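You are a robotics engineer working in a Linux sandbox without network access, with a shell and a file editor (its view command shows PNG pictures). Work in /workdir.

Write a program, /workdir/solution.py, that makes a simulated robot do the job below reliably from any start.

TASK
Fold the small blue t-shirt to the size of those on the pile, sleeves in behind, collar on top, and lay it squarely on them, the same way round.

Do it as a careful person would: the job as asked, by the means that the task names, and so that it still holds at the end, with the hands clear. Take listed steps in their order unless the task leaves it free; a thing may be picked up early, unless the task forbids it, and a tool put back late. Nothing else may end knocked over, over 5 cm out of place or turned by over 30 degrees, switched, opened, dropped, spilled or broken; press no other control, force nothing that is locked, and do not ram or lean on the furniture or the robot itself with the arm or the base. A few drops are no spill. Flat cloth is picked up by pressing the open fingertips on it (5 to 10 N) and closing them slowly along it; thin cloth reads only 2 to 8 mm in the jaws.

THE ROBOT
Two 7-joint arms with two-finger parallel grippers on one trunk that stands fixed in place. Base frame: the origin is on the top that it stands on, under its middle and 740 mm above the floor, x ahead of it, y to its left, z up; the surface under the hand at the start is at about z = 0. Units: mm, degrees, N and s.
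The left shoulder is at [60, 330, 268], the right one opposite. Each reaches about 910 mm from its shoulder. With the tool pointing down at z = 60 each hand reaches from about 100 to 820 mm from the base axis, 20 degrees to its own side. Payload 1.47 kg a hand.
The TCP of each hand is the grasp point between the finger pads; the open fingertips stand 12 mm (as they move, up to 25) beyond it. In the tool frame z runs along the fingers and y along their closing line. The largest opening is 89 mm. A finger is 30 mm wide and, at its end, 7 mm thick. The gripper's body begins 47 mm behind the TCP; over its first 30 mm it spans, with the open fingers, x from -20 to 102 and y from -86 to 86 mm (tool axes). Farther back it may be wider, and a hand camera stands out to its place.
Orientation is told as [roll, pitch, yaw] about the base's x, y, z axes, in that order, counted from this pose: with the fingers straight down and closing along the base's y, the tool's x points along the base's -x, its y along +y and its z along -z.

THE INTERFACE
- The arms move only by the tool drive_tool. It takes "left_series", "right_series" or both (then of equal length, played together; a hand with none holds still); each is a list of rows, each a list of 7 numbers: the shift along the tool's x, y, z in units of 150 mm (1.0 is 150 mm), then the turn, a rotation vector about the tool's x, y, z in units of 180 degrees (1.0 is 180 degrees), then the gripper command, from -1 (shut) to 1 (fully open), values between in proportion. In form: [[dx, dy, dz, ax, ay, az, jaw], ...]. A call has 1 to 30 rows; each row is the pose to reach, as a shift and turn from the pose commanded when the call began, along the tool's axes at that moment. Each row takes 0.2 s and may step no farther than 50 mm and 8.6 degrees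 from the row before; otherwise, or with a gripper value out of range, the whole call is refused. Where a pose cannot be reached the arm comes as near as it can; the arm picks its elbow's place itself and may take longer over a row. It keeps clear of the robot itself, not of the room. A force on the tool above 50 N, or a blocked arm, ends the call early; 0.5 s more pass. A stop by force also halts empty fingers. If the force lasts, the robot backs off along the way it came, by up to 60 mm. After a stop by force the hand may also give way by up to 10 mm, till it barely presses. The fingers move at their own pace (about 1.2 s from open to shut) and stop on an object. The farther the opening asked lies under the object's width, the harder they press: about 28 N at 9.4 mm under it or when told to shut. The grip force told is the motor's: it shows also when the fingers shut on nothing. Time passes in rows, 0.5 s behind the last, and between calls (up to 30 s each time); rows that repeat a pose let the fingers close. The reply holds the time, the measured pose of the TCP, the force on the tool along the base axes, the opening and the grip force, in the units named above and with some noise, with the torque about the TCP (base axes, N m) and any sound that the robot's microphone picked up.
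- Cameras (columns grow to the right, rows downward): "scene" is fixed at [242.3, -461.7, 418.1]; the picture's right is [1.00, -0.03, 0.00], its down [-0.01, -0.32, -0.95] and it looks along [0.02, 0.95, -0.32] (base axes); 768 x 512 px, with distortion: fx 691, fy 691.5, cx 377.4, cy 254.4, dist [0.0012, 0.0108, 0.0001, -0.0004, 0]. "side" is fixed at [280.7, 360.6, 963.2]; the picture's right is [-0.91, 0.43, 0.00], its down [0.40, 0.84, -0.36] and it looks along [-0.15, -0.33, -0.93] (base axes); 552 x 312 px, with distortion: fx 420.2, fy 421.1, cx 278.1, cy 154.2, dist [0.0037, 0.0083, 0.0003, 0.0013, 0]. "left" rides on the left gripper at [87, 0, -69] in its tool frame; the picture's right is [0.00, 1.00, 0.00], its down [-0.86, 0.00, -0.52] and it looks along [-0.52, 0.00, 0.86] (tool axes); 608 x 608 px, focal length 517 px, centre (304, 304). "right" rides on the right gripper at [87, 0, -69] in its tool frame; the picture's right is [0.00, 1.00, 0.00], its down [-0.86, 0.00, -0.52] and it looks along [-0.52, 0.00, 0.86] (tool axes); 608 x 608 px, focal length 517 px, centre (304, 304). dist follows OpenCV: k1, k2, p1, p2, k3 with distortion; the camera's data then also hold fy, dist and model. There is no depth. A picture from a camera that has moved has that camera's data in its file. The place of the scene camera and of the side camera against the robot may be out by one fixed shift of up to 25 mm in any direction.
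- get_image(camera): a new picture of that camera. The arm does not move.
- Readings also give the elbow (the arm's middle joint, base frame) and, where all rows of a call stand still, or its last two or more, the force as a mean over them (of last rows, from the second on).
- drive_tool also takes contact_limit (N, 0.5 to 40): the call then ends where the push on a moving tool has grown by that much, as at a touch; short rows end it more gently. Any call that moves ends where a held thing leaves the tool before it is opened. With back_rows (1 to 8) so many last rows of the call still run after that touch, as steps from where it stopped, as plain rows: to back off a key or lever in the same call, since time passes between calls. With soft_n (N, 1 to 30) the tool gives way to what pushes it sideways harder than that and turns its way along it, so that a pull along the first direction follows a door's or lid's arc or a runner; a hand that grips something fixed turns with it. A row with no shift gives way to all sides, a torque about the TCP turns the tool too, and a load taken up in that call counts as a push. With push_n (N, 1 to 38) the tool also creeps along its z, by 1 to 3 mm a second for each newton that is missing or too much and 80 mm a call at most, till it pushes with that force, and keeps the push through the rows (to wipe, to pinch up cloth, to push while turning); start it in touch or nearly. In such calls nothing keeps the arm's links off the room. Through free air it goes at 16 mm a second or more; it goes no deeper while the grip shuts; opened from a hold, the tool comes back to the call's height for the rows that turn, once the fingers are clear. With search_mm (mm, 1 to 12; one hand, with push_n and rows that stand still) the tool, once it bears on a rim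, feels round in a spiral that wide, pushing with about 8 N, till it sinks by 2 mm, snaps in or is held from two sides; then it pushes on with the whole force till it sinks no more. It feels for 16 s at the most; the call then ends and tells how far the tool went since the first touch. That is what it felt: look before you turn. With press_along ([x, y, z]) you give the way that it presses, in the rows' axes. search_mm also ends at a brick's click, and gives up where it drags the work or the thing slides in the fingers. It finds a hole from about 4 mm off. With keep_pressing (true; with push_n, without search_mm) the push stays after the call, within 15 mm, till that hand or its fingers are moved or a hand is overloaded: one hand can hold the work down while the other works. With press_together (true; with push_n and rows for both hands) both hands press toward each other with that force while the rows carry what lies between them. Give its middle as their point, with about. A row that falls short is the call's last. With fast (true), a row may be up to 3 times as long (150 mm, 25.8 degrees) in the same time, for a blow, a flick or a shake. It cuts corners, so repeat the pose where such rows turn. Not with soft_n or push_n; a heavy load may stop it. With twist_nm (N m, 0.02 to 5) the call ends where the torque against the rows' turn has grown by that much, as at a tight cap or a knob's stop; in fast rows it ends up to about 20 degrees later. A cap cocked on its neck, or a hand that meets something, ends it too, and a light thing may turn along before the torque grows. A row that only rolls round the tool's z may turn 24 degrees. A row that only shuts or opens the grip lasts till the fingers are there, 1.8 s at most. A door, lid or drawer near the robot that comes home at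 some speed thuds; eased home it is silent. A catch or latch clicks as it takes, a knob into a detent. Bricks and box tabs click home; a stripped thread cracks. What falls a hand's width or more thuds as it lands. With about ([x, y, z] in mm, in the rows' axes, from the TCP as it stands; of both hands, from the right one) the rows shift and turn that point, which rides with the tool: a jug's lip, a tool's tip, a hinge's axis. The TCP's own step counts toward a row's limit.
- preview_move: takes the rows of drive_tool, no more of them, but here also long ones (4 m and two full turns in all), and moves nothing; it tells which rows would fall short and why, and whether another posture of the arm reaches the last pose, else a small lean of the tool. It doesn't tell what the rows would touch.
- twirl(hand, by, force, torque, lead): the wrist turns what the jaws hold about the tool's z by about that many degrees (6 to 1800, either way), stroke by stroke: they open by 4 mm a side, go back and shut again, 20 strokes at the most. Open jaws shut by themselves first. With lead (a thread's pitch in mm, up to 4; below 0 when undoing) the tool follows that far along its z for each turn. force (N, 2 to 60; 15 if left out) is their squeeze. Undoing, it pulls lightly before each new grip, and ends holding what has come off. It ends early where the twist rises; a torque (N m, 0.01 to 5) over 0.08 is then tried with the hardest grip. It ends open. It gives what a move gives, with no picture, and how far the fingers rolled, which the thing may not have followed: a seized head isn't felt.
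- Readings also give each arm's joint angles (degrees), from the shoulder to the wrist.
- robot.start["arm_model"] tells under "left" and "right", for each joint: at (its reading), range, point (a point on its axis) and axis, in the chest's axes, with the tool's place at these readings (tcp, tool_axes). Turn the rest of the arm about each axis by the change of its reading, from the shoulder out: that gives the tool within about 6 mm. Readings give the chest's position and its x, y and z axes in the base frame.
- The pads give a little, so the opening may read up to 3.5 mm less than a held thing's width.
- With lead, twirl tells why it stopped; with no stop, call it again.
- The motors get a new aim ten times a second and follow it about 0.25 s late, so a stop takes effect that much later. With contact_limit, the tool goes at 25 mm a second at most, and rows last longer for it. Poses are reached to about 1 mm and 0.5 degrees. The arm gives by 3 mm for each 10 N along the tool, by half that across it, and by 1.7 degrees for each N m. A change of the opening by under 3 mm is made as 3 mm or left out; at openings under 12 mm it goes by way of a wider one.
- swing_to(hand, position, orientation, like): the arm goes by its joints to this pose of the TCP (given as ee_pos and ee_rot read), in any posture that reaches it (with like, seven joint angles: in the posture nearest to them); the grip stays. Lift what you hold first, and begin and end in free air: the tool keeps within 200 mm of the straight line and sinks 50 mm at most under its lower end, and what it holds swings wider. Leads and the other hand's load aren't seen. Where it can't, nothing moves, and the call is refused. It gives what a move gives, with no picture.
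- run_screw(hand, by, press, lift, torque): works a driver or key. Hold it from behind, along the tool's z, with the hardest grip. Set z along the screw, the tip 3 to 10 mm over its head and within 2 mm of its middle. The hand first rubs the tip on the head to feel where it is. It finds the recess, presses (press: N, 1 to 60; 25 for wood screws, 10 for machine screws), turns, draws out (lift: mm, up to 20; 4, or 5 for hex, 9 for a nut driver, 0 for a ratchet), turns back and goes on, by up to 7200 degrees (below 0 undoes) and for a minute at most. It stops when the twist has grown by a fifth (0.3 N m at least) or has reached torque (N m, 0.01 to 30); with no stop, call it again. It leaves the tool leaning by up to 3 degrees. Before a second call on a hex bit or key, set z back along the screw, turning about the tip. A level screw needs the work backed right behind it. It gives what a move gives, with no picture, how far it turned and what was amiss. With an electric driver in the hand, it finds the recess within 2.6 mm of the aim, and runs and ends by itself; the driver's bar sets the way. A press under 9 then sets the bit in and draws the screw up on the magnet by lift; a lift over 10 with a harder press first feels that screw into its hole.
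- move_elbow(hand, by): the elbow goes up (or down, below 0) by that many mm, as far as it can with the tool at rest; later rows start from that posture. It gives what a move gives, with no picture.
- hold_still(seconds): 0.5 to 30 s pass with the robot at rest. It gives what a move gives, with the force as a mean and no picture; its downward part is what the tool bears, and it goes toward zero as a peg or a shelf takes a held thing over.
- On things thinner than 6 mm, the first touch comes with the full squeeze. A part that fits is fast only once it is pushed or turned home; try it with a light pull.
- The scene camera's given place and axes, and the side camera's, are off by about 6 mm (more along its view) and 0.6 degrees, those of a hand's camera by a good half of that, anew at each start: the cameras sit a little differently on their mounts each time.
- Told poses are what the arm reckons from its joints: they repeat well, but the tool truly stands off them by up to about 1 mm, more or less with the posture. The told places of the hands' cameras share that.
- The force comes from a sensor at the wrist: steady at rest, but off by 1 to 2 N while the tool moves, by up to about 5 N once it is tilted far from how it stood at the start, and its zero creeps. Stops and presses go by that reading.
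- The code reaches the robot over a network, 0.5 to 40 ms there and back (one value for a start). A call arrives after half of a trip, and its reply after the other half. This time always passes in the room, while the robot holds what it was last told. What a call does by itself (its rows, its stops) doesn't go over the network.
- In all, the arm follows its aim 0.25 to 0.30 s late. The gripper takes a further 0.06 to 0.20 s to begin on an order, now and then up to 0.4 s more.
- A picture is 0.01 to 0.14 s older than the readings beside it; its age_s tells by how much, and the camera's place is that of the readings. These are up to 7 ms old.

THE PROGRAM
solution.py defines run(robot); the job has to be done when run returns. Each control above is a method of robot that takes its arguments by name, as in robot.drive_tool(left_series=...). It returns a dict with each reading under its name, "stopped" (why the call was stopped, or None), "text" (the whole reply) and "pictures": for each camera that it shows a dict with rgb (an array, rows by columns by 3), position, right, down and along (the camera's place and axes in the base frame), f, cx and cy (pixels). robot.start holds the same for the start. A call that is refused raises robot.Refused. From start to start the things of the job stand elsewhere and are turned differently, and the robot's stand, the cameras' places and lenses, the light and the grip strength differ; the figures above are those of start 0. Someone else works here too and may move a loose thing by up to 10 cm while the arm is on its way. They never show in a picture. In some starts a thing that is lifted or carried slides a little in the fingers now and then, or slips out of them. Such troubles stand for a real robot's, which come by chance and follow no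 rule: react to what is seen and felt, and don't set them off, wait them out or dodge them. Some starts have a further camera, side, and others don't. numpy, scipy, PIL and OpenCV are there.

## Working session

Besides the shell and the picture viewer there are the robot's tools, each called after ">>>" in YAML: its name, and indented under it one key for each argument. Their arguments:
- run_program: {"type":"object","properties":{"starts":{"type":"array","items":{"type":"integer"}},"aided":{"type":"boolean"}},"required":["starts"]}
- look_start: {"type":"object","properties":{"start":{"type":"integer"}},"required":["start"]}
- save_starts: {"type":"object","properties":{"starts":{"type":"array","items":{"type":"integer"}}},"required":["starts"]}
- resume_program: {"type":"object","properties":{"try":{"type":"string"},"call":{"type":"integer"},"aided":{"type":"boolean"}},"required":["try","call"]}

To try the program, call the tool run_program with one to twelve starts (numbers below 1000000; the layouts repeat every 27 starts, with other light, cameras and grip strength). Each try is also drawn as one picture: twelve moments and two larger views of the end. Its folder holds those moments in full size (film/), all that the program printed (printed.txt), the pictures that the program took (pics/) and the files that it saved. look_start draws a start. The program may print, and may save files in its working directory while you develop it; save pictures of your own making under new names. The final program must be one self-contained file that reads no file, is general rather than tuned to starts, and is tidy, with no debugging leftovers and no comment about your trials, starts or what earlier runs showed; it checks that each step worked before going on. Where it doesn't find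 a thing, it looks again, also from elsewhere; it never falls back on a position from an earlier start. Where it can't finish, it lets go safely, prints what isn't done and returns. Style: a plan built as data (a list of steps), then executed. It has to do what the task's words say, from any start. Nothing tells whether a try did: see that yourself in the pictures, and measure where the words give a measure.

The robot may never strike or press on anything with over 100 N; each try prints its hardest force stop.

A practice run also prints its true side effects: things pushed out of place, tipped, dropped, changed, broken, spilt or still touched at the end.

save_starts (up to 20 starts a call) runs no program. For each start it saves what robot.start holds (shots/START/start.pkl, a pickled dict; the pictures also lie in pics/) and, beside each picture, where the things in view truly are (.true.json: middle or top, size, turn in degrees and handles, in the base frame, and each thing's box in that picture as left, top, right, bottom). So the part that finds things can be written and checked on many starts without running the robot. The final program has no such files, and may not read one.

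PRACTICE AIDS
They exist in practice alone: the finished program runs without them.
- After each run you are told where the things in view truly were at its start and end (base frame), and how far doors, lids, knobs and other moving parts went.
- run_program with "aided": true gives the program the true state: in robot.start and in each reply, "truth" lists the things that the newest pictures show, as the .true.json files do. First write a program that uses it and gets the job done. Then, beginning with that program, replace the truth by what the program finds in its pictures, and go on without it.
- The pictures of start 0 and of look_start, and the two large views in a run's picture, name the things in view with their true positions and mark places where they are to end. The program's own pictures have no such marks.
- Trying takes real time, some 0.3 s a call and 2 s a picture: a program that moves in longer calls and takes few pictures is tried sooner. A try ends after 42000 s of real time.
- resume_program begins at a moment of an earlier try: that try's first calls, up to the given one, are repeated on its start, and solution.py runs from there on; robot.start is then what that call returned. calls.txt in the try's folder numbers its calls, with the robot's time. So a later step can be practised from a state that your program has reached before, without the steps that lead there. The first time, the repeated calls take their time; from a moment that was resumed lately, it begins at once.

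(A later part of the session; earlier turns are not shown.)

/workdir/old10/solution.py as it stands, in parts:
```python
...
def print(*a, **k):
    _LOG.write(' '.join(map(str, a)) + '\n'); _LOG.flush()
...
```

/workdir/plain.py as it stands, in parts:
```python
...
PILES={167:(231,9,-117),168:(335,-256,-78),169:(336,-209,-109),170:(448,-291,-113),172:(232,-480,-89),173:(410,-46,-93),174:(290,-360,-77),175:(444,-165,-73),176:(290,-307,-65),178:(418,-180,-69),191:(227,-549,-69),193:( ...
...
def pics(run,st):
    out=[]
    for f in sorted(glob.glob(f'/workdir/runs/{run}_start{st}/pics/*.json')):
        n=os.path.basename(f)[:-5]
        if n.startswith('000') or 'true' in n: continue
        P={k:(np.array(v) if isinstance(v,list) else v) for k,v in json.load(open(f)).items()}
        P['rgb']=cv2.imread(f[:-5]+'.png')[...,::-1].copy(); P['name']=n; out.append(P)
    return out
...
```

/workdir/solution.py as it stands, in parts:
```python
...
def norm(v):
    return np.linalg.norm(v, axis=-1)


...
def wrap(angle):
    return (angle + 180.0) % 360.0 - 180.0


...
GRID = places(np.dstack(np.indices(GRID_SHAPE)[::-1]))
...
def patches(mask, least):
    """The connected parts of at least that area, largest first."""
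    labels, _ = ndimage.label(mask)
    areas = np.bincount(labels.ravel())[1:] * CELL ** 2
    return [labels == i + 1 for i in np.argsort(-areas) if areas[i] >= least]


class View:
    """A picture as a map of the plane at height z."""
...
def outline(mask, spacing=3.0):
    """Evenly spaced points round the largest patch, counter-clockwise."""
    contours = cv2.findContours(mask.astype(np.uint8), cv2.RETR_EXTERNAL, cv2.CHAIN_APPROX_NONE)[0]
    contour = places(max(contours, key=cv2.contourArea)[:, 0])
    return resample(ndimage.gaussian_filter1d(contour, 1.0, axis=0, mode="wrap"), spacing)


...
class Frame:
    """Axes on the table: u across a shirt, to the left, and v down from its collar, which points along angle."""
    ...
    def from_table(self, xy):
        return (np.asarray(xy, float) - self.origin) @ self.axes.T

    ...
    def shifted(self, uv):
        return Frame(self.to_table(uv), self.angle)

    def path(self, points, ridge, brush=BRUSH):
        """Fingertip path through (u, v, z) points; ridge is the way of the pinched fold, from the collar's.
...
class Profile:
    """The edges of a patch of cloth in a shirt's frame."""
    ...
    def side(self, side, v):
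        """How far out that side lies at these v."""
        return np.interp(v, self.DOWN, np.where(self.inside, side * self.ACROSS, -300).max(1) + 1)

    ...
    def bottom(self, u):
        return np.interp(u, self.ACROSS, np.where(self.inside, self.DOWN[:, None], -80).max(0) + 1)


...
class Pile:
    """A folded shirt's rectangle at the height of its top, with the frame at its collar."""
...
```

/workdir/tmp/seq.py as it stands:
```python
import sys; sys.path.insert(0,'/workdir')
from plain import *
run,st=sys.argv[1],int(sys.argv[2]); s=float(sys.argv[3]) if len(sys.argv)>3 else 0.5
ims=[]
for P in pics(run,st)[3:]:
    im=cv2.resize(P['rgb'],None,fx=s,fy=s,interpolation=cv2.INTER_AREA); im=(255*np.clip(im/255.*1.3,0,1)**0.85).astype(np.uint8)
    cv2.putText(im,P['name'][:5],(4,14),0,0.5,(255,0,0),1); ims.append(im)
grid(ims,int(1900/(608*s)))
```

>>> run_program:
  starts: [177,179,180,181,182,183,184,185,186,187,188,189]
  aided: false

```text
start 177: the program ran to its end; ended at 1132 s after 676 calls; force stops 0; side effects: none; picture: runs/028_start177/film.png
truly, at the start (base frame, mm): small blue t-shirt middle [162.0, 74.0, 26.0], its own corners (two of the hem, then the upper outer ends) [[179.0, 65.0, 1.0], [153.0, 127.0, 1.0], [136.0, 165.0, 5.0], [218.0, -7.0, 1.0]], the middle of its top edge [177.0, 188.0, 1.0], 24% lying open; folded blue t-shirt middle [280.0, -231.0, 52.0], turned -99.0 degrees; folded blue t-shirt middle [285.0, -233.0, 31.0], turned -98.0 degrees; folded blue t-shirt middle [279.0, -240.0, 10.0], turned -101.0 degrees; washing powder box middle [499.0, 520.0, 65.0], turned -85.0 degrees; clothes basket middle [254.0, 510.0, 25.0], turned -90.0 degrees
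truly, at the end (base frame, mm): small blue t-shirt middle [217.0, 79.0, 6.0], its own corners (two of the hem, then the upper outer ends) [[392.0, 289.0, 4.0], [452.0, -3.0, 8.0], [140.0, -95.0, 1.0], [125.0, 145.0, 1.0]], the middle of its top edge [46.0, 40.0, 4.0], 84% lying open; folded blue t-shirt middle [280.0, -231.0, 52.0], turned -99.0 degrees
Trying again: the fingers catch too little cloth.
Could not spread the shirt out face down: it does not work out.
Could not fold the hem up: stopped in row 14 (left hand): the held thing left the tool; the commanded pose is now the measured one.
Could not spread the shirt out face down: it does not work out.
Could not spread the shirt out face down: the time is up.
Not done: spread the shirt out face down; draw the sleeves out; fold one side and its sleeve in; fold the other side and its sleeve in; fold the hem up; turn the folded shirt round; lay the shirt on the pile; draw it into place.

start 179: the program ran to its end; ended at 317 s after 192 calls; force stops 0; side effects: none; picture: runs/028_start179/film.png
truly, at the start (base frame, mm): small blue t-shirt middle [383.0, -79.0, 26.0], its own corners (two of the hem, then the upper outer ends) [[398.0, -91.0, 1.0], [381.0, -26.0, 1.0], [369.0, 14.0, 5.0], [427.0, -168.0, 1.0]], the middle of its top edge [413.0, 31.0, 1.0], 24% lying open; folded blue t-shirt middle [412.0, -370.0, 52.0], turned -85.0 degrees; folded blue t-shirt middle [419.0, -361.0, 31.0], turned -84.0 degrees
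truly, at the end (base frame, mm): small blue t-shirt middle [393.0, -370.0, 79.0], its own corners (two of the hem, then the upper outer ends) [[440.0, -295.0, 69.0], [473.0, -423.0, 75.0], [413.0, -407.0, 89.0], [427.0, -342.0, 75.0]], the middle of its top edge [516.0, -374.0, 64.0], 29% lying open; folded blue t-shirt middle [412.0, -370.0, 52.0], turned -85.0 degrees
Trying again: the fingers catch too little cloth.
The shirt lies folded on the pile.

start 180: the program ran to its end; ended at 231 s after 153 calls; force stops 0; side effects: none; picture: runs/028_start180/film.png
truly, at the start (base frame, mm): small blue t-shirt middle [321.0, 2.0, 26.0], its own corners (two of the hem, then the upper outer ends) [[340.0, 3.0, 1.0], [286.0, 42.0, 1.0], [251.0, 66.0, 5.0], [411.0, -38.0, 1.0]], the middle of its top edge [274.0, 107.0, 1.0], 24% lying open; folded blue t-shirt middle [290.0, -366.0, 52.0], turned -65.0 degrees; folded blue t-shirt middle [292.0, -364.0, 31.0], turned -64.0 degrees; folded blue t-shirt middle [290.0, -371.0, 10.0], turned -66.0 degrees; clothes basket middle [454.0, 510.0, 25.0], turned -90.0 degrees
truly, at the end (base frame, mm): small blue t-shirt middle [268.0, -370.0, 79.0], its own corners (two of the hem, then the upper outer ends) [[326.0, -296.0, 71.0], [359.0, -388.0, 76.0], [302.0, -323.0, 88.0], [300.0, -367.0, 74.0]], the middle of its top edge [382.0, -324.0, 64.0], 28% lying open; folded blue t-shirt middle [290.0, -366.0, 52.0], turned -65.0 degrees; folded blue t-shirt middle [292.0, -364.0, 31.0], turned -64.0 degrees
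Trying again: the fingers catch too little cloth.
The shirt lies folded on the pile.

start 181: the program ran to its end; ended at 234 s after 142 calls; force stops 0; side effects: none; picture: runs/028_start181/film.png
truly, at the start (base frame, mm): small blue t-shirt middle [357.0, 3.0, 26.0], its own corners (two of the hem, then the upper outer ends) [[374.0, -6.0, 1.0], [347.0, 55.0, 1.0], [329.0, 94.0, 5.0], [415.0, -77.0, 1.0]], the middle of its top edge [370.0, 117.0, 1.0], 24% lying open; folded blue t-shirt middle [278.0, -275.0, 52.0], turned -89.0 degrees; folded blue t-shirt middle [286.0, -269.0, 31.0], turned -88.0 degrees; folded blue t-shirt middle [279.0, -277.0, 10.0], turned -90.0 degrees
truly, at the end (base frame, mm): small blue t-shirt middle [259.0, -277.0, 77.0], its own corners (two of the hem, then the upper outer ends) [[349.0, -208.0, 65.0], [335.0, -329.0, 88.0], [287.0, -283.0, 77.0], [272.0, -293.0, 67.0]], the middle of its top edge [381.0, -277.0, 64.0], 28% lying open; folded blue t-shirt middle [278.0, -275.0, 52.0], turned -89.0 degrees
The shirt lies folded on the pile.

start 182: the program ran to its end; ended at 513 s after 309 calls; force stops 0; side effects: none; picture: runs/028_start182/film.png
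truly, at the start (base frame, mm): small blue t-shirt middle [444.0, 148.0, 26.0], its own corners (two of the hem, then the upper outer ends) [[454.0, 132.0, 1.0], [463.0, 198.0, 1.0], [468.0, 240.0, 5.0], [451.0, 50.0, 1.0]], the middle of its top edge [515.0, 239.0, 1.0], 24% lying open; folded blue t-shirt middle [236.0, -215.0, 52.0], turned -155.0 degrees; folded blue t-shirt middle [241.0, -217.0, 31.0], turned -154.0 degrees; folded blue t-shirt middle [234.0, -213.0, 10.0], turned -157.0 degrees
truly, at the end (base frame, mm): small blue t-shirt middle [223.0, -199.0, 76.0], its own corners (two of the hem, then the upper outer ends) [[356.0, -226.0, 48.0], [180.0, -298.0, 75.0], [194.0, -244.0, 67.0], [268.0, -211.0, 78.0]], the middle of its top edge [273.0, -313.0, 64.0], 31% lying open; folded blue t-shirt middle [236.0, -215.0, 52.0], turned -155.0 degrees
Could not fold one side and its sleeve in: the side is not folded straight.
The shirt lies folded on the pile.

start 183: the program ran to its end; ended at 224 s after 155 calls; force stops 0; side effects: none; picture: runs/028_start183/film.png
truly, at the start (base frame, mm): small blue t-shirt middle [300.0, -40.0, 26.0], its own corners (two of the hem, then the upper outer ends) [[318.0, -45.0, 1.0], [278.0, 9.0, 1.0], [253.0, 42.0, 5.0], [373.0, -106.0, 1.0]], the middle of its top edge [288.0, 74.0, 1.0], 24% lying open; folded blue t-shirt middle [349.0, -353.0, 52.0], turned -67.0 degrees; folded blue t-shirt middle [352.0, -350.0, 31.0], turned -66.0 degrees; folded blue t-shirt middle [350.0, -356.0, 10.0], turned -68.0 degrees
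truly, at the end (base frame, mm): small blue t-shirt middle [332.0, -366.0, 80.0], its own corners (two of the hem, then the upper outer ends) [[403.0, -307.0, 64.0], [414.0, -365.0, 67.0], [404.0, -349.0, 76.0], [367.0, -389.0, 80.0]], the middle of its top edge [433.0, -305.0, 64.0], 25% lying open; folded blue t-shirt middle [349.0, -353.0, 52.0], turned -67.0 degrees; folded blue t-shirt middle [352.0, -350.0, 31.0], turned -66.0 degrees
Trying again: the fingers catch too little cloth.
The shirt lies folded on the pile.

start 184: the program ran to its end; ended at 213 s after 140 calls; force stops 0; side effects: none; picture: runs/028_start184/film.png
truly, at the start (base frame, mm): small blue t-shirt middle [327.0, 69.0, 26.0], its own corners (two of the hem, then the upper outer ends) [[344.0, 62.0, 1.0], [309.0, 120.0, 1.0], [287.0, 155.0, 5.0], [394.0, -3.0, 1.0]], the middle of its top edge [324.0, 184.0, 1.0], 24% lying open; folded blue t-shirt middle [367.0, -391.0, 52.0], turned -75.0 degrees; clothes basket middle [454.0, 510.0, 25.0], turned -90.0 degrees; folded blue t-shirt middle [372.0, -383.0, 31.0], turned -73.0 degrees; folded blue t-shirt middle [368.0, -389.0, 10.0], turned -76.0 degrees
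truly, at the end (base frame, mm): small blue t-shirt middle [349.0, -402.0, 77.0], its own corners (two of the hem, then the upper outer ends) [[406.0, -361.0, 65.0], [426.0, -434.0, 72.0], [428.0, -390.0, 64.0], [382.0, -423.0, 69.0]], the middle of its top edge [477.0, -368.0, 64.0], 29% lying open; folded blue t-shirt middle [367.0, -391.0, 52.0], turned -75.0 degrees
The shirt lies folded on the pile.

start 185: the program ran to its end; ended at 294 s after 182 calls; force stops 0; side effects: none; picture: runs/028_start185/film.png
truly, at the start (base frame, mm): small blue t-shirt middle [338.0, 233.0, 26.0], its own corners (two of the hem, then the upper outer ends) [[357.0, 228.0, 1.0], [315.0, 281.0, 1.0], [289.0, 314.0, 5.0], [414.0, 170.0, 1.0]], the middle of its top edge [322.0, 347.0, 1.0], 24% lying open; clothes basket middle [454.0, 660.0, 25.0], turned -90.0 degrees; folded blue t-shirt middle [464.0, -137.0, 52.0], turned -101.0 degrees; folded blue t-shirt middle [470.0, -141.0, 31.0], turned -100.0 degrees; folded blue t-shirt middle [463.0, -144.0, 10.0], turned -103.0 degrees; washing powder box middle [699.0, 670.0, 65.0], turned -85.0 degrees
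truly, at the end (base frame, mm): small blue t-shirt middle [448.0, -130.0, 78.0], its own corners (two of the hem, then the upper outer ends) [[548.0, -81.0, 70.0], [519.0, -181.0, 71.0], [457.0, -129.0, 87.0], [473.0, -111.0, 72.0]], the middle of its top edge [568.0, -134.0, 64.0], 27% lying open
The shirt lies folded on the pile.

start 186: the program ran to its end; ended at 214 s after 139 calls; force stops 0; side effects: none; picture: runs/028_start186/film.png
truly, at the start (base frame, mm): small blue t-shirt middle [325.0, 50.0, 26.0], its own corners (two of the hem, then the upper outer ends) [[342.0, 40.0, 1.0], [318.0, 103.0, 1.0], [303.0, 142.0, 5.0], [378.0, -34.0, 1.0]], the middle of its top edge [344.0, 163.0, 1.0], 24% lying open; folded blue t-shirt middle [363.0, -308.0, 52.0], turned -77.0 degrees; folded blue t-shirt middle [368.0, -299.0, 31.0], turned -76.0 degrees; clothes basket middle [454.0, 510.0, 25.0], turned -90.0 degrees; folded blue t-shirt middle [364.0, -305.0, 10.0], turned -79.0 degrees; washing powder box middle [699.0, 520.0, 65.0], turned -85.0 degrees
truly, at the end (base frame, mm): small blue t-shirt middle [342.0, -313.0, 78.0], its own corners (two of the hem, then the upper outer ends) [[411.0, -236.0, 66.0], [426.0, -350.0, 73.0], [400.0, -292.0, 82.0], [391.0, -321.0, 71.0]], the middle of its top edge [470.0, -282.0, 64.0], 30% lying open; folded blue t-shirt middle [363.0, -308.0, 52.0], turned -77.0 degrees
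The shirt lies folded on the pile.

start 187: the program ran to its end; ended at 225 s after 137 calls; force stops 0; side effects: none; picture: runs/028_start187/film.png
truly, at the start (base frame, mm): small blue t-shirt middle [323.0, -122.0, 26.0], its own corners (two of the hem, then the upper outer ends) [[340.0, -130.0, 1.0], [308.0, -71.0, 1.0], [288.0, -34.0, 5.0], [386.0, -198.0, 1.0]], the middle of its top edge [327.0, -7.0, 1.0], 24% lying open; folded blue t-shirt middle [349.0, -502.0, 52.0], turned -67.0 degrees; folded blue t-shirt middle [352.0, -500.0, 31.0], turned -65.0 degrees; folded blue t-shirt middle [350.0, -506.0, 10.0], turned -68.0 degrees
truly, at the end (base frame, mm): small blue t-shirt middle [329.0, -507.0, 78.0], its own corners (two of the hem, then the upper outer ends) [[388.0, -451.0, 64.0], [407.0, -517.0, 76.0], [356.0, -455.0, 93.0], [371.0, -508.0, 67.0]], the middle of its top edge [448.0, -455.0, 65.0], 29% lying open
The shirt lies folded on the pile.

start 188: the program ran to its end; ended at 235 s after 140 calls; force stops 0; side effects: none; picture: runs/028_start188/film.png
truly, at the start (base frame, mm): small blue t-shirt middle [345.0, 76.0, 26.0], its own corners (two of the hem, then the upper outer ends) [[359.0, 63.0, 1.0], [348.0, 130.0, 1.0], [341.0, 171.0, 5.0], [379.0, -16.0, 1.0]], the middle of its top edge [387.0, 183.0, 1.0], 24% lying open; folded blue t-shirt middle [312.0, -250.0, 52.0], turned -82.0 degrees; folded blue t-shirt middle [318.0, -239.0, 31.0], turned -81.0 degrees
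truly, at the end (base frame, mm): small blue t-shirt middle [291.0, -248.0, 77.0], its own corners (two of the hem, then the upper outer ends) [[378.0, -148.0, 71.0], [390.0, -277.0, 76.0], [332.0, -208.0, 79.0], [328.0, -239.0, 67.0]], the middle of its top edge [402.0, -237.0, 64.0], 29% lying open; folded blue t-shirt middle [312.0, -250.0, 52.0], turned -82.0 degrees
The shirt lies folded on the pile.

start 189: the program ran to its end; ended at 274 s after 171 calls; force stops 0; side effects: none; picture: runs/028_start189/film.png
truly, at the start (base frame, mm): small blue t-shirt middle [292.0, 147.0, 26.0], its own corners (two of the hem, then the upper outer ends) [[309.0, 139.0, 1.0], [279.0, 199.0, 1.0], [260.0, 237.0, 5.0], [353.0, 70.0, 1.0]], the middle of its top edge [299.0, 262.0, 1.0], 24% lying open; clothes basket middle [354.0, 660.0, 25.0], turned -90.0 degrees; washing powder box middle [599.0, 670.0, 65.0], turned -85.0 degrees; folded blue t-shirt middle [315.0, -107.0, 52.0], turned -70.0 degrees; folded blue t-shirt middle [318.0, -103.0, 31.0], turned -68.0 degrees; folded blue t-shirt middle [316.0, -109.0, 10.0], turned -71.0 degrees
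truly, at the end (base frame, mm): small blue t-shirt middle [295.0, -109.0, 76.0], its own corners (two of the hem, then the upper outer ends) [[372.0, -17.0, 76.0], [419.0, -124.0, 79.0], [322.0, -186.0, 72.0], [323.0, -96.0, 74.0]], the middle of its top edge [406.0, -71.0, 77.0], 29% lying open
Trying again: the fingers catch too little cloth.
The shirt lies folded on the pile.
```

```bash
cd /workdir && cmp solution.py old14/solution.py && cat plain.py && cat tmp/piles.json 2>/dev/null; ls runs/028_start182 runs/028_start182/film; ls runs/028_start182/pics | tail -5
```

```text
"""helpers for plain runs"""
import glob,json,os
from stg import *
PILES={167:(231,9,-117),168:(335,-256,-78),169:(336,-209,-109),170:(448,-291,-113),172:(232,-480,-89),173:(410,-46,-93),174:(290,-360,-77),175:(444,-165,-73),176:(290,-307,-65),178:(418,-180,-69),191:(227,-549,-69),193:(276,-517,-105)}
if os.path.exists('/workdir/tmp/piles.json'): PILES.update({int(k):v for k,v in json.load(open('/workdir/tmp/piles.json')).items()})
def pics(run,st):
    out=[]
    for f in sorted(glob.glob(f'/workdir/runs/{run}_start{st}/pics/*.json')):
        n=os.path.basename(f)[:-5]
        if n.startswith('000') or 'true' in n: continue
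        P={k:(np.array(v) if isinstance(v,list) else v) for k,v in json.load(open(f)).items()}
        P['rgb']=cv2.imread(f[:-5]+'.png')[...,::-1].copy(); P['name']=n; out.append(P)
    return out
def grid(ims,n,out='/workdir/tmp/s.png'):
    ims=list(ims)
    while len(ims)%n: ims.append(ims[0]*0)
    if os.path.exists(out): os.remove(out)
    cv2.imwrite(out,np.vstack([np.hstack(ims[i:i+n]) for i in range(0,len(ims),n)])[...,::-1])
def onpile(P,st,s=1.25):
    x,y,t=PILES[st]; c=np.array([x,y],float); ang=t+90
    im=crop(P,c+toward(ang)*10,(170,145),s,80,ang)
    H,W=im.shape[:2]; H+=20*s
    for a,b,col in((229/2,189/2,(255,0,0)),(229/2+25,189/2+25,(255,128,0))): cv2.rectangle(im,(int(W/2-b*s),int(H/2-a*s)),(int(W/2+b*s),int(H/2+a*s)),col,1)
    cv2.putText(im,f"{st} {P['name'][:3]}",(4,16),0,0.6,(255,0,0),2); return im
if __name__=='__main__':
    run=sys.argv[1]
    grid([onpile(pics(run,int(st))[-1],int(st)) for st in sys.argv[2:]],4)
runs/028_start182:
calls.txt
film
film.png
pics
printed.txt
solution.py

runs/028_start182/film:
00_0s.png
01_57s.png
02_78s.png
03_105s.png
04_125s.png
05_165s.png
06_194s.png
07_245s.png
08_293s.png
09_366s.png
10_430s.png
11_513s.png
326_right.png
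329_right.json
329_right.png
345_right.json
345_right.png
```

```bash
cd /workdir && echo '{"177":[280,-231,-99],"179":[412,-370,-85],"180":[290,-366,-65],"181":[278,-275,-89],"182":[236,-215,-155],"183":[349,-353,-67],"184":[367,-391,-75],"185":[464,-137,-101],"186":[363,-308,-77],"187":[349,-502,-67],"188":[312,-250,-82],"189":[315,-107,-70]}' > tmp/piles.json && python3 plain.py 028 179 180 181 182 183 184 185 186 187 188 189
```

```text
(no output)
```

View /workdir/tmp/s.png

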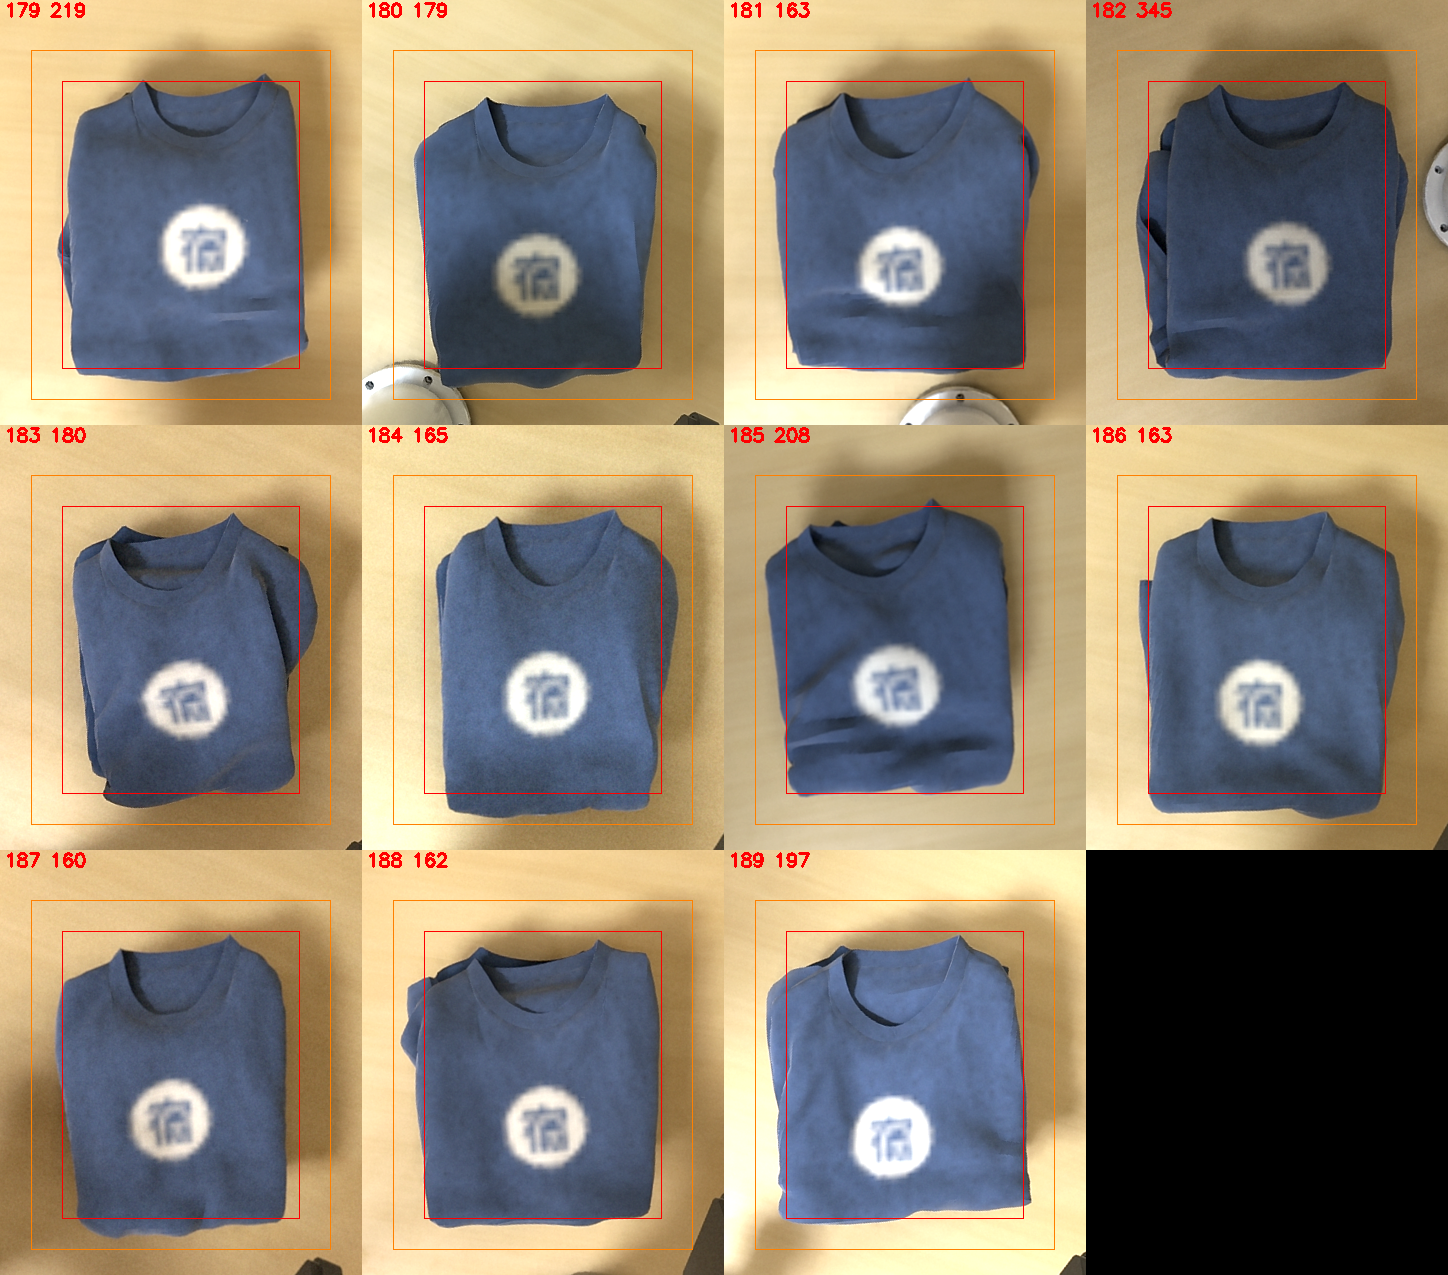

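```bash
cd /workdir && cat > tmp/meas.py <<'EOF'
import sys; sys.path.insert(0,'/workdir')
import solution as S
from plain import *
run=sys.argv[1]
for st in map(int,sys.argv[2:]):
    P=pics(run,st)[-1]; x,y,t=PILES[st]; c=np.array([x,y],float); F=S.Frame(c,t+90)
    v=S.View(P,80.); p=min(S.patches(v.cloth,6000),key=lambda p: norm(S.GRID[p]-c).min())
    ring=F.from_table(S.outline(p)); lo,hi=ring.min(0),ring.max(0)
    pr=S.Profile(p,F.shifted((0,-114.5))); dn=np.arange(44,210,4); ac=np.arange(-64,65,4)
    e=[pr.side(1,dn),pr.side(-1,dn),pr.bottom(ac)]
    q=S.Pile(v,p,80.); lg=F.from_table(q.logo)
    print(st,'size vs 189x229: %+.0f %+.0f'%tuple(hi-lo-(189,229)),'| edges L %+.0f R %+.0f collar %+.0f fold %+.0f'%(hi[0]-94.5,-lo[0]-94.5,-lo[1]-114.5,hi[1]-114.5),
      '| peak over median edge',[round(k.max()-np.median(k)) for k in e],'| print u %+.0f'%lg[0],'| turn %+.0f'%S.wrap(q.frame.angle-F.angle))
EOF
python3 tmp/meas.py 028 179 180 181 182 183 184 185 186 187 188 189; grep -il "leant\|slip\|thud" runs/028_*/printed.txt; python3 tmp/seq.py 028 177 0.28
```

```text
179 size vs 189x229: +7 +12 | edges L +4 R +4 collar +3 fold +9 | peak over median edge [8, 4, 4] | print u -17 | turn +3
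180 size vs 189x229: +2 +1 | edges L +8 R -6 collar -12 fold +13 | peak over median edge [8, 8, 6] | print u +5 | turn +3
181 size vs 189x229: +19 +2 | edges L +10 R +9 collar -0 fold +2 | peak over median edge [4, 10, 2] | print u +4 | turn +3
182 size vs 189x229: +25 +4 | edges L +9 R +16 collar -4 fold +8 | peak over median edge [8, 12, 2] | print u -16 | turn +1
183 size vs 189x229: +2 +0 | edges L -9 R +11 collar -9 fold +9 | peak over median edge [6, 17, 8] | print u -3 | turn +5
184 size vs 189x229: -0 +13 | edges L -10 R +10 collar -4 fold +17 | peak over median edge [4, 8, 2] | print u -2 | turn +2
185 size vs 189x229: +6 +3 | edges L +16 R -10 collar +3 fold +1 | peak over median edge [7, 4, 2] | print u +7 | turn +7
186 size vs 189x229: +20 +13 | edges L +7 R +12 collar -5 fold +18 | peak over median edge [7, 6, 6] | print u +6 | turn +3
187 size vs 189x229: -7 +8 | edges L +6 R -12 collar -6 fold +14 | peak over median edge [6, 2, 2] | print u +9 | turn +8
188 size vs 189x229: +15 -4 | edges L +19 R -4 collar -10 fold +6 | peak over median edge [14, 2, 2] | print u -2 | turn +3
189 size vs 189x229: +19 -2 | edges L +16 R +3 collar -5 fold +3 | peak over median edge [6, 2, 6] | print u +11 | turn +4
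```

View /workdir/tmp/s.png

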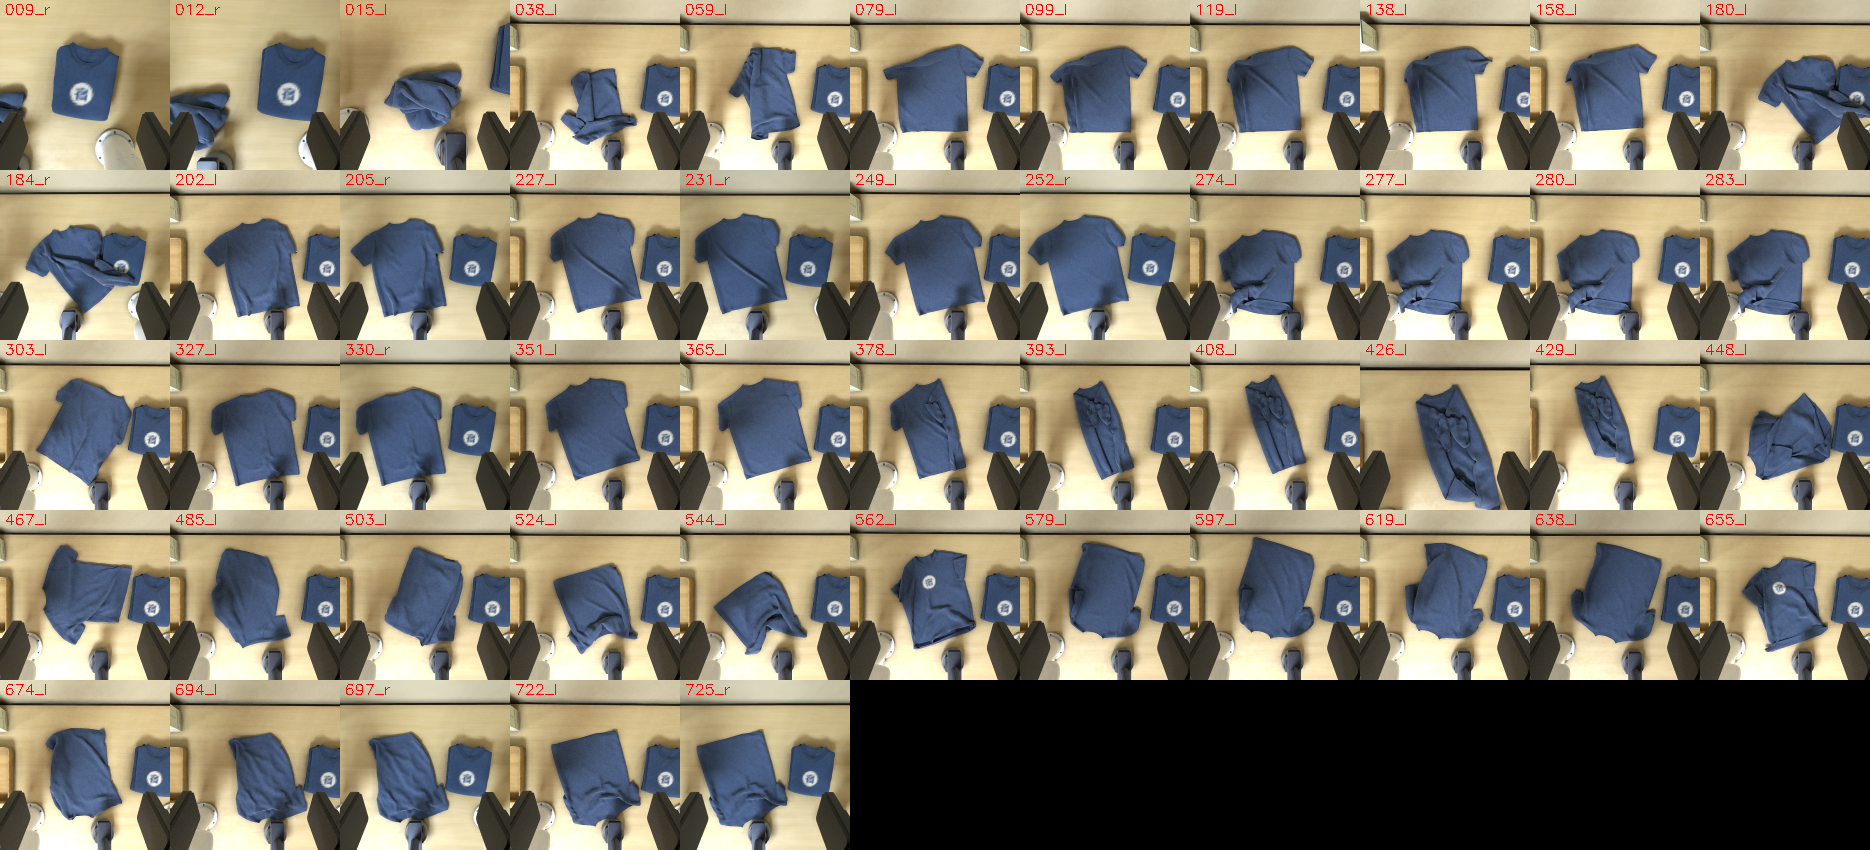

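View /workdir/runs/028_start182/film.png

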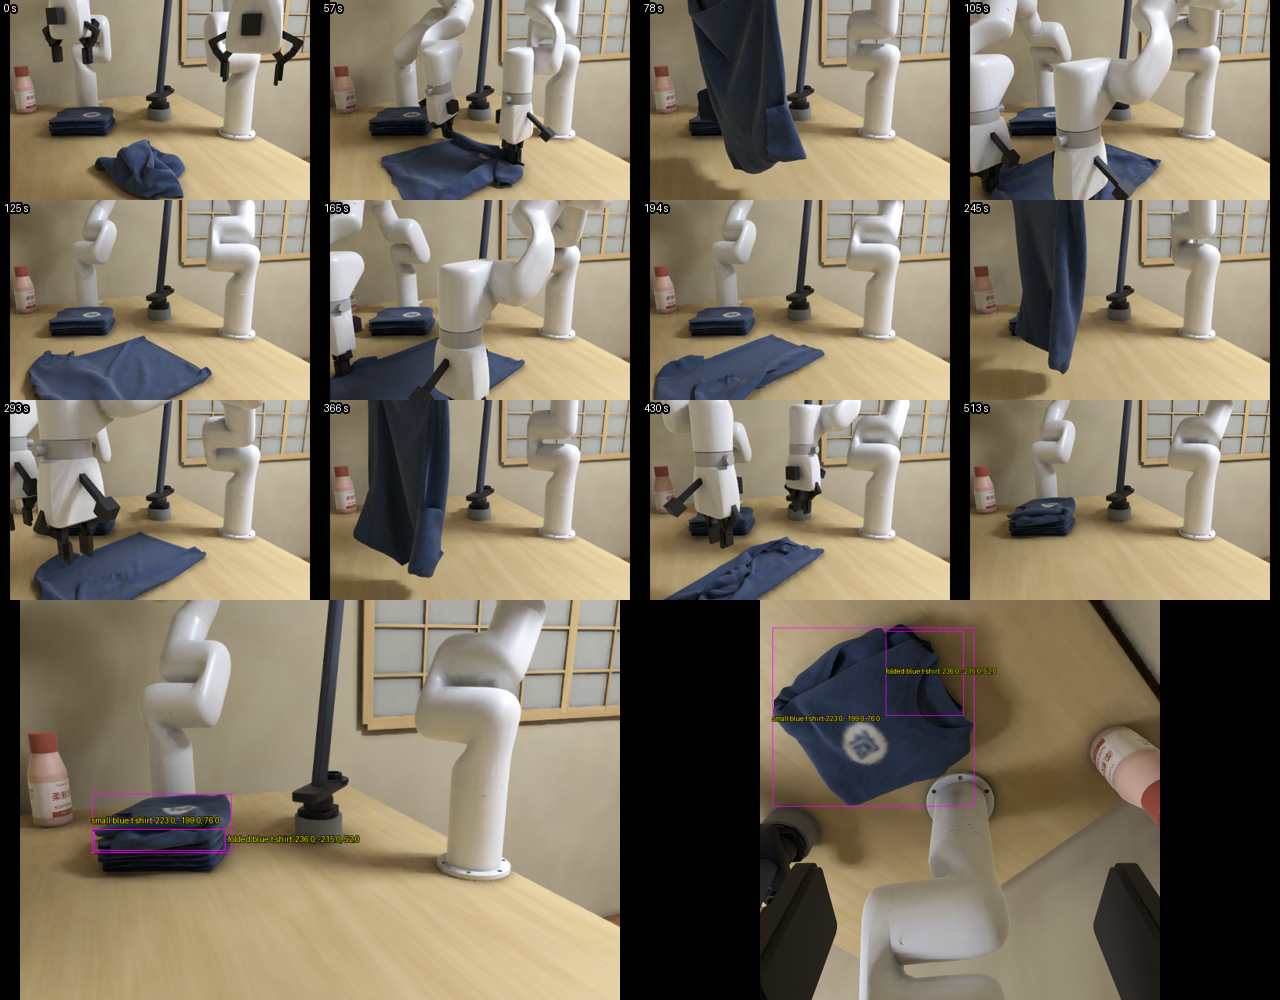

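```bash
cd /workdir && cat tmp/rp.py; ./mk.sh base.py top.py plan.py folds.py job.py var.py; cp solution.py tmp/devsol.py; cp old14/solution.py solution.py
```

```text
"""rp.py RUN start npics [solution]: replays the recorded pictures through the program on a kinematic stand-in"""
import sys,os; sys.path.insert(0,'/workdir'); sys.path.insert(0,'/workdir/tmp')
import plain
from fake import Fake
run_,st,N=sys.argv[1],int(sys.argv[2]),int(sys.argv[3])
exec(open(sys.argv[4] if len(sys.argv)>4 else f'/workdir/runs/{run_}_start{st}/solution.py').read())
np.set_printoptions(precision=0,suppress=True,linewidth=200)
PS=plain.pics(run_,st)
class Done(BaseException): pass
class F(Fake):
    n=0
    def get_image(s,camera):
        if s.n>=min(N,len(PS)): raise Done()
        P=PS[s.n]; s.n+=1; print('PIC',s.n,P['name'],camera,sys._getframe(3).f_code.co_name); return dict(s.st,pictures={camera:P})
    def drive_tool(s,left_series=None,right_series=None,**k):
        if k.get('contact_limit',0)>=4: k={}
        r=Fake.drive_tool(s,left_series,right_series,**k)
        if any(f in ('stack','turn_round') for f in [x.function for x in __import__('inspect').stack()]):
            for h in HANDS: r[h+'_opening']=max(r[h+'_opening'],7.)
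        return r
_ch=Job.choose; WAYS=[]
def ch(self,ways,least=TOO_TIGHT):
    r=_ch(self,ways,least)
    if r:
        sp=[s for s,p in ways if p is r[1]][0]; p=r[1]; WAYS.append((sys._getframe(1).f_code.co_name,sp,p,self))
        print('  WAY',sys._getframe(1).f_code.co_name,round(sp),list(p),'gap',arms_apart({h:np.array(p[h]) for h in HANDS}) if len(p)==2 else '')
        if os.environ.get('FULL') and len(p)==2:
            for a,b in zip(p['left'],p['right']): print('     ',a,b)
    return r
Job.choose=ch
_go=Arms.go; CALLS=[]
def go(self,paths,**k):
    CALLS.append(({h:np.array(p).tolist() for h,p in paths.items()},k,sys._getframe(1).f_code.co_name,{h:self.at[h].tolist() for h in HANDS})); return _go(self,paths,**k)
Arms.go=go
try: run(F(st%27))
except Done: pass

import pickle; pickle.dump(CALLS,open('/workdir/tmp/calls.pkl','wb'))
```

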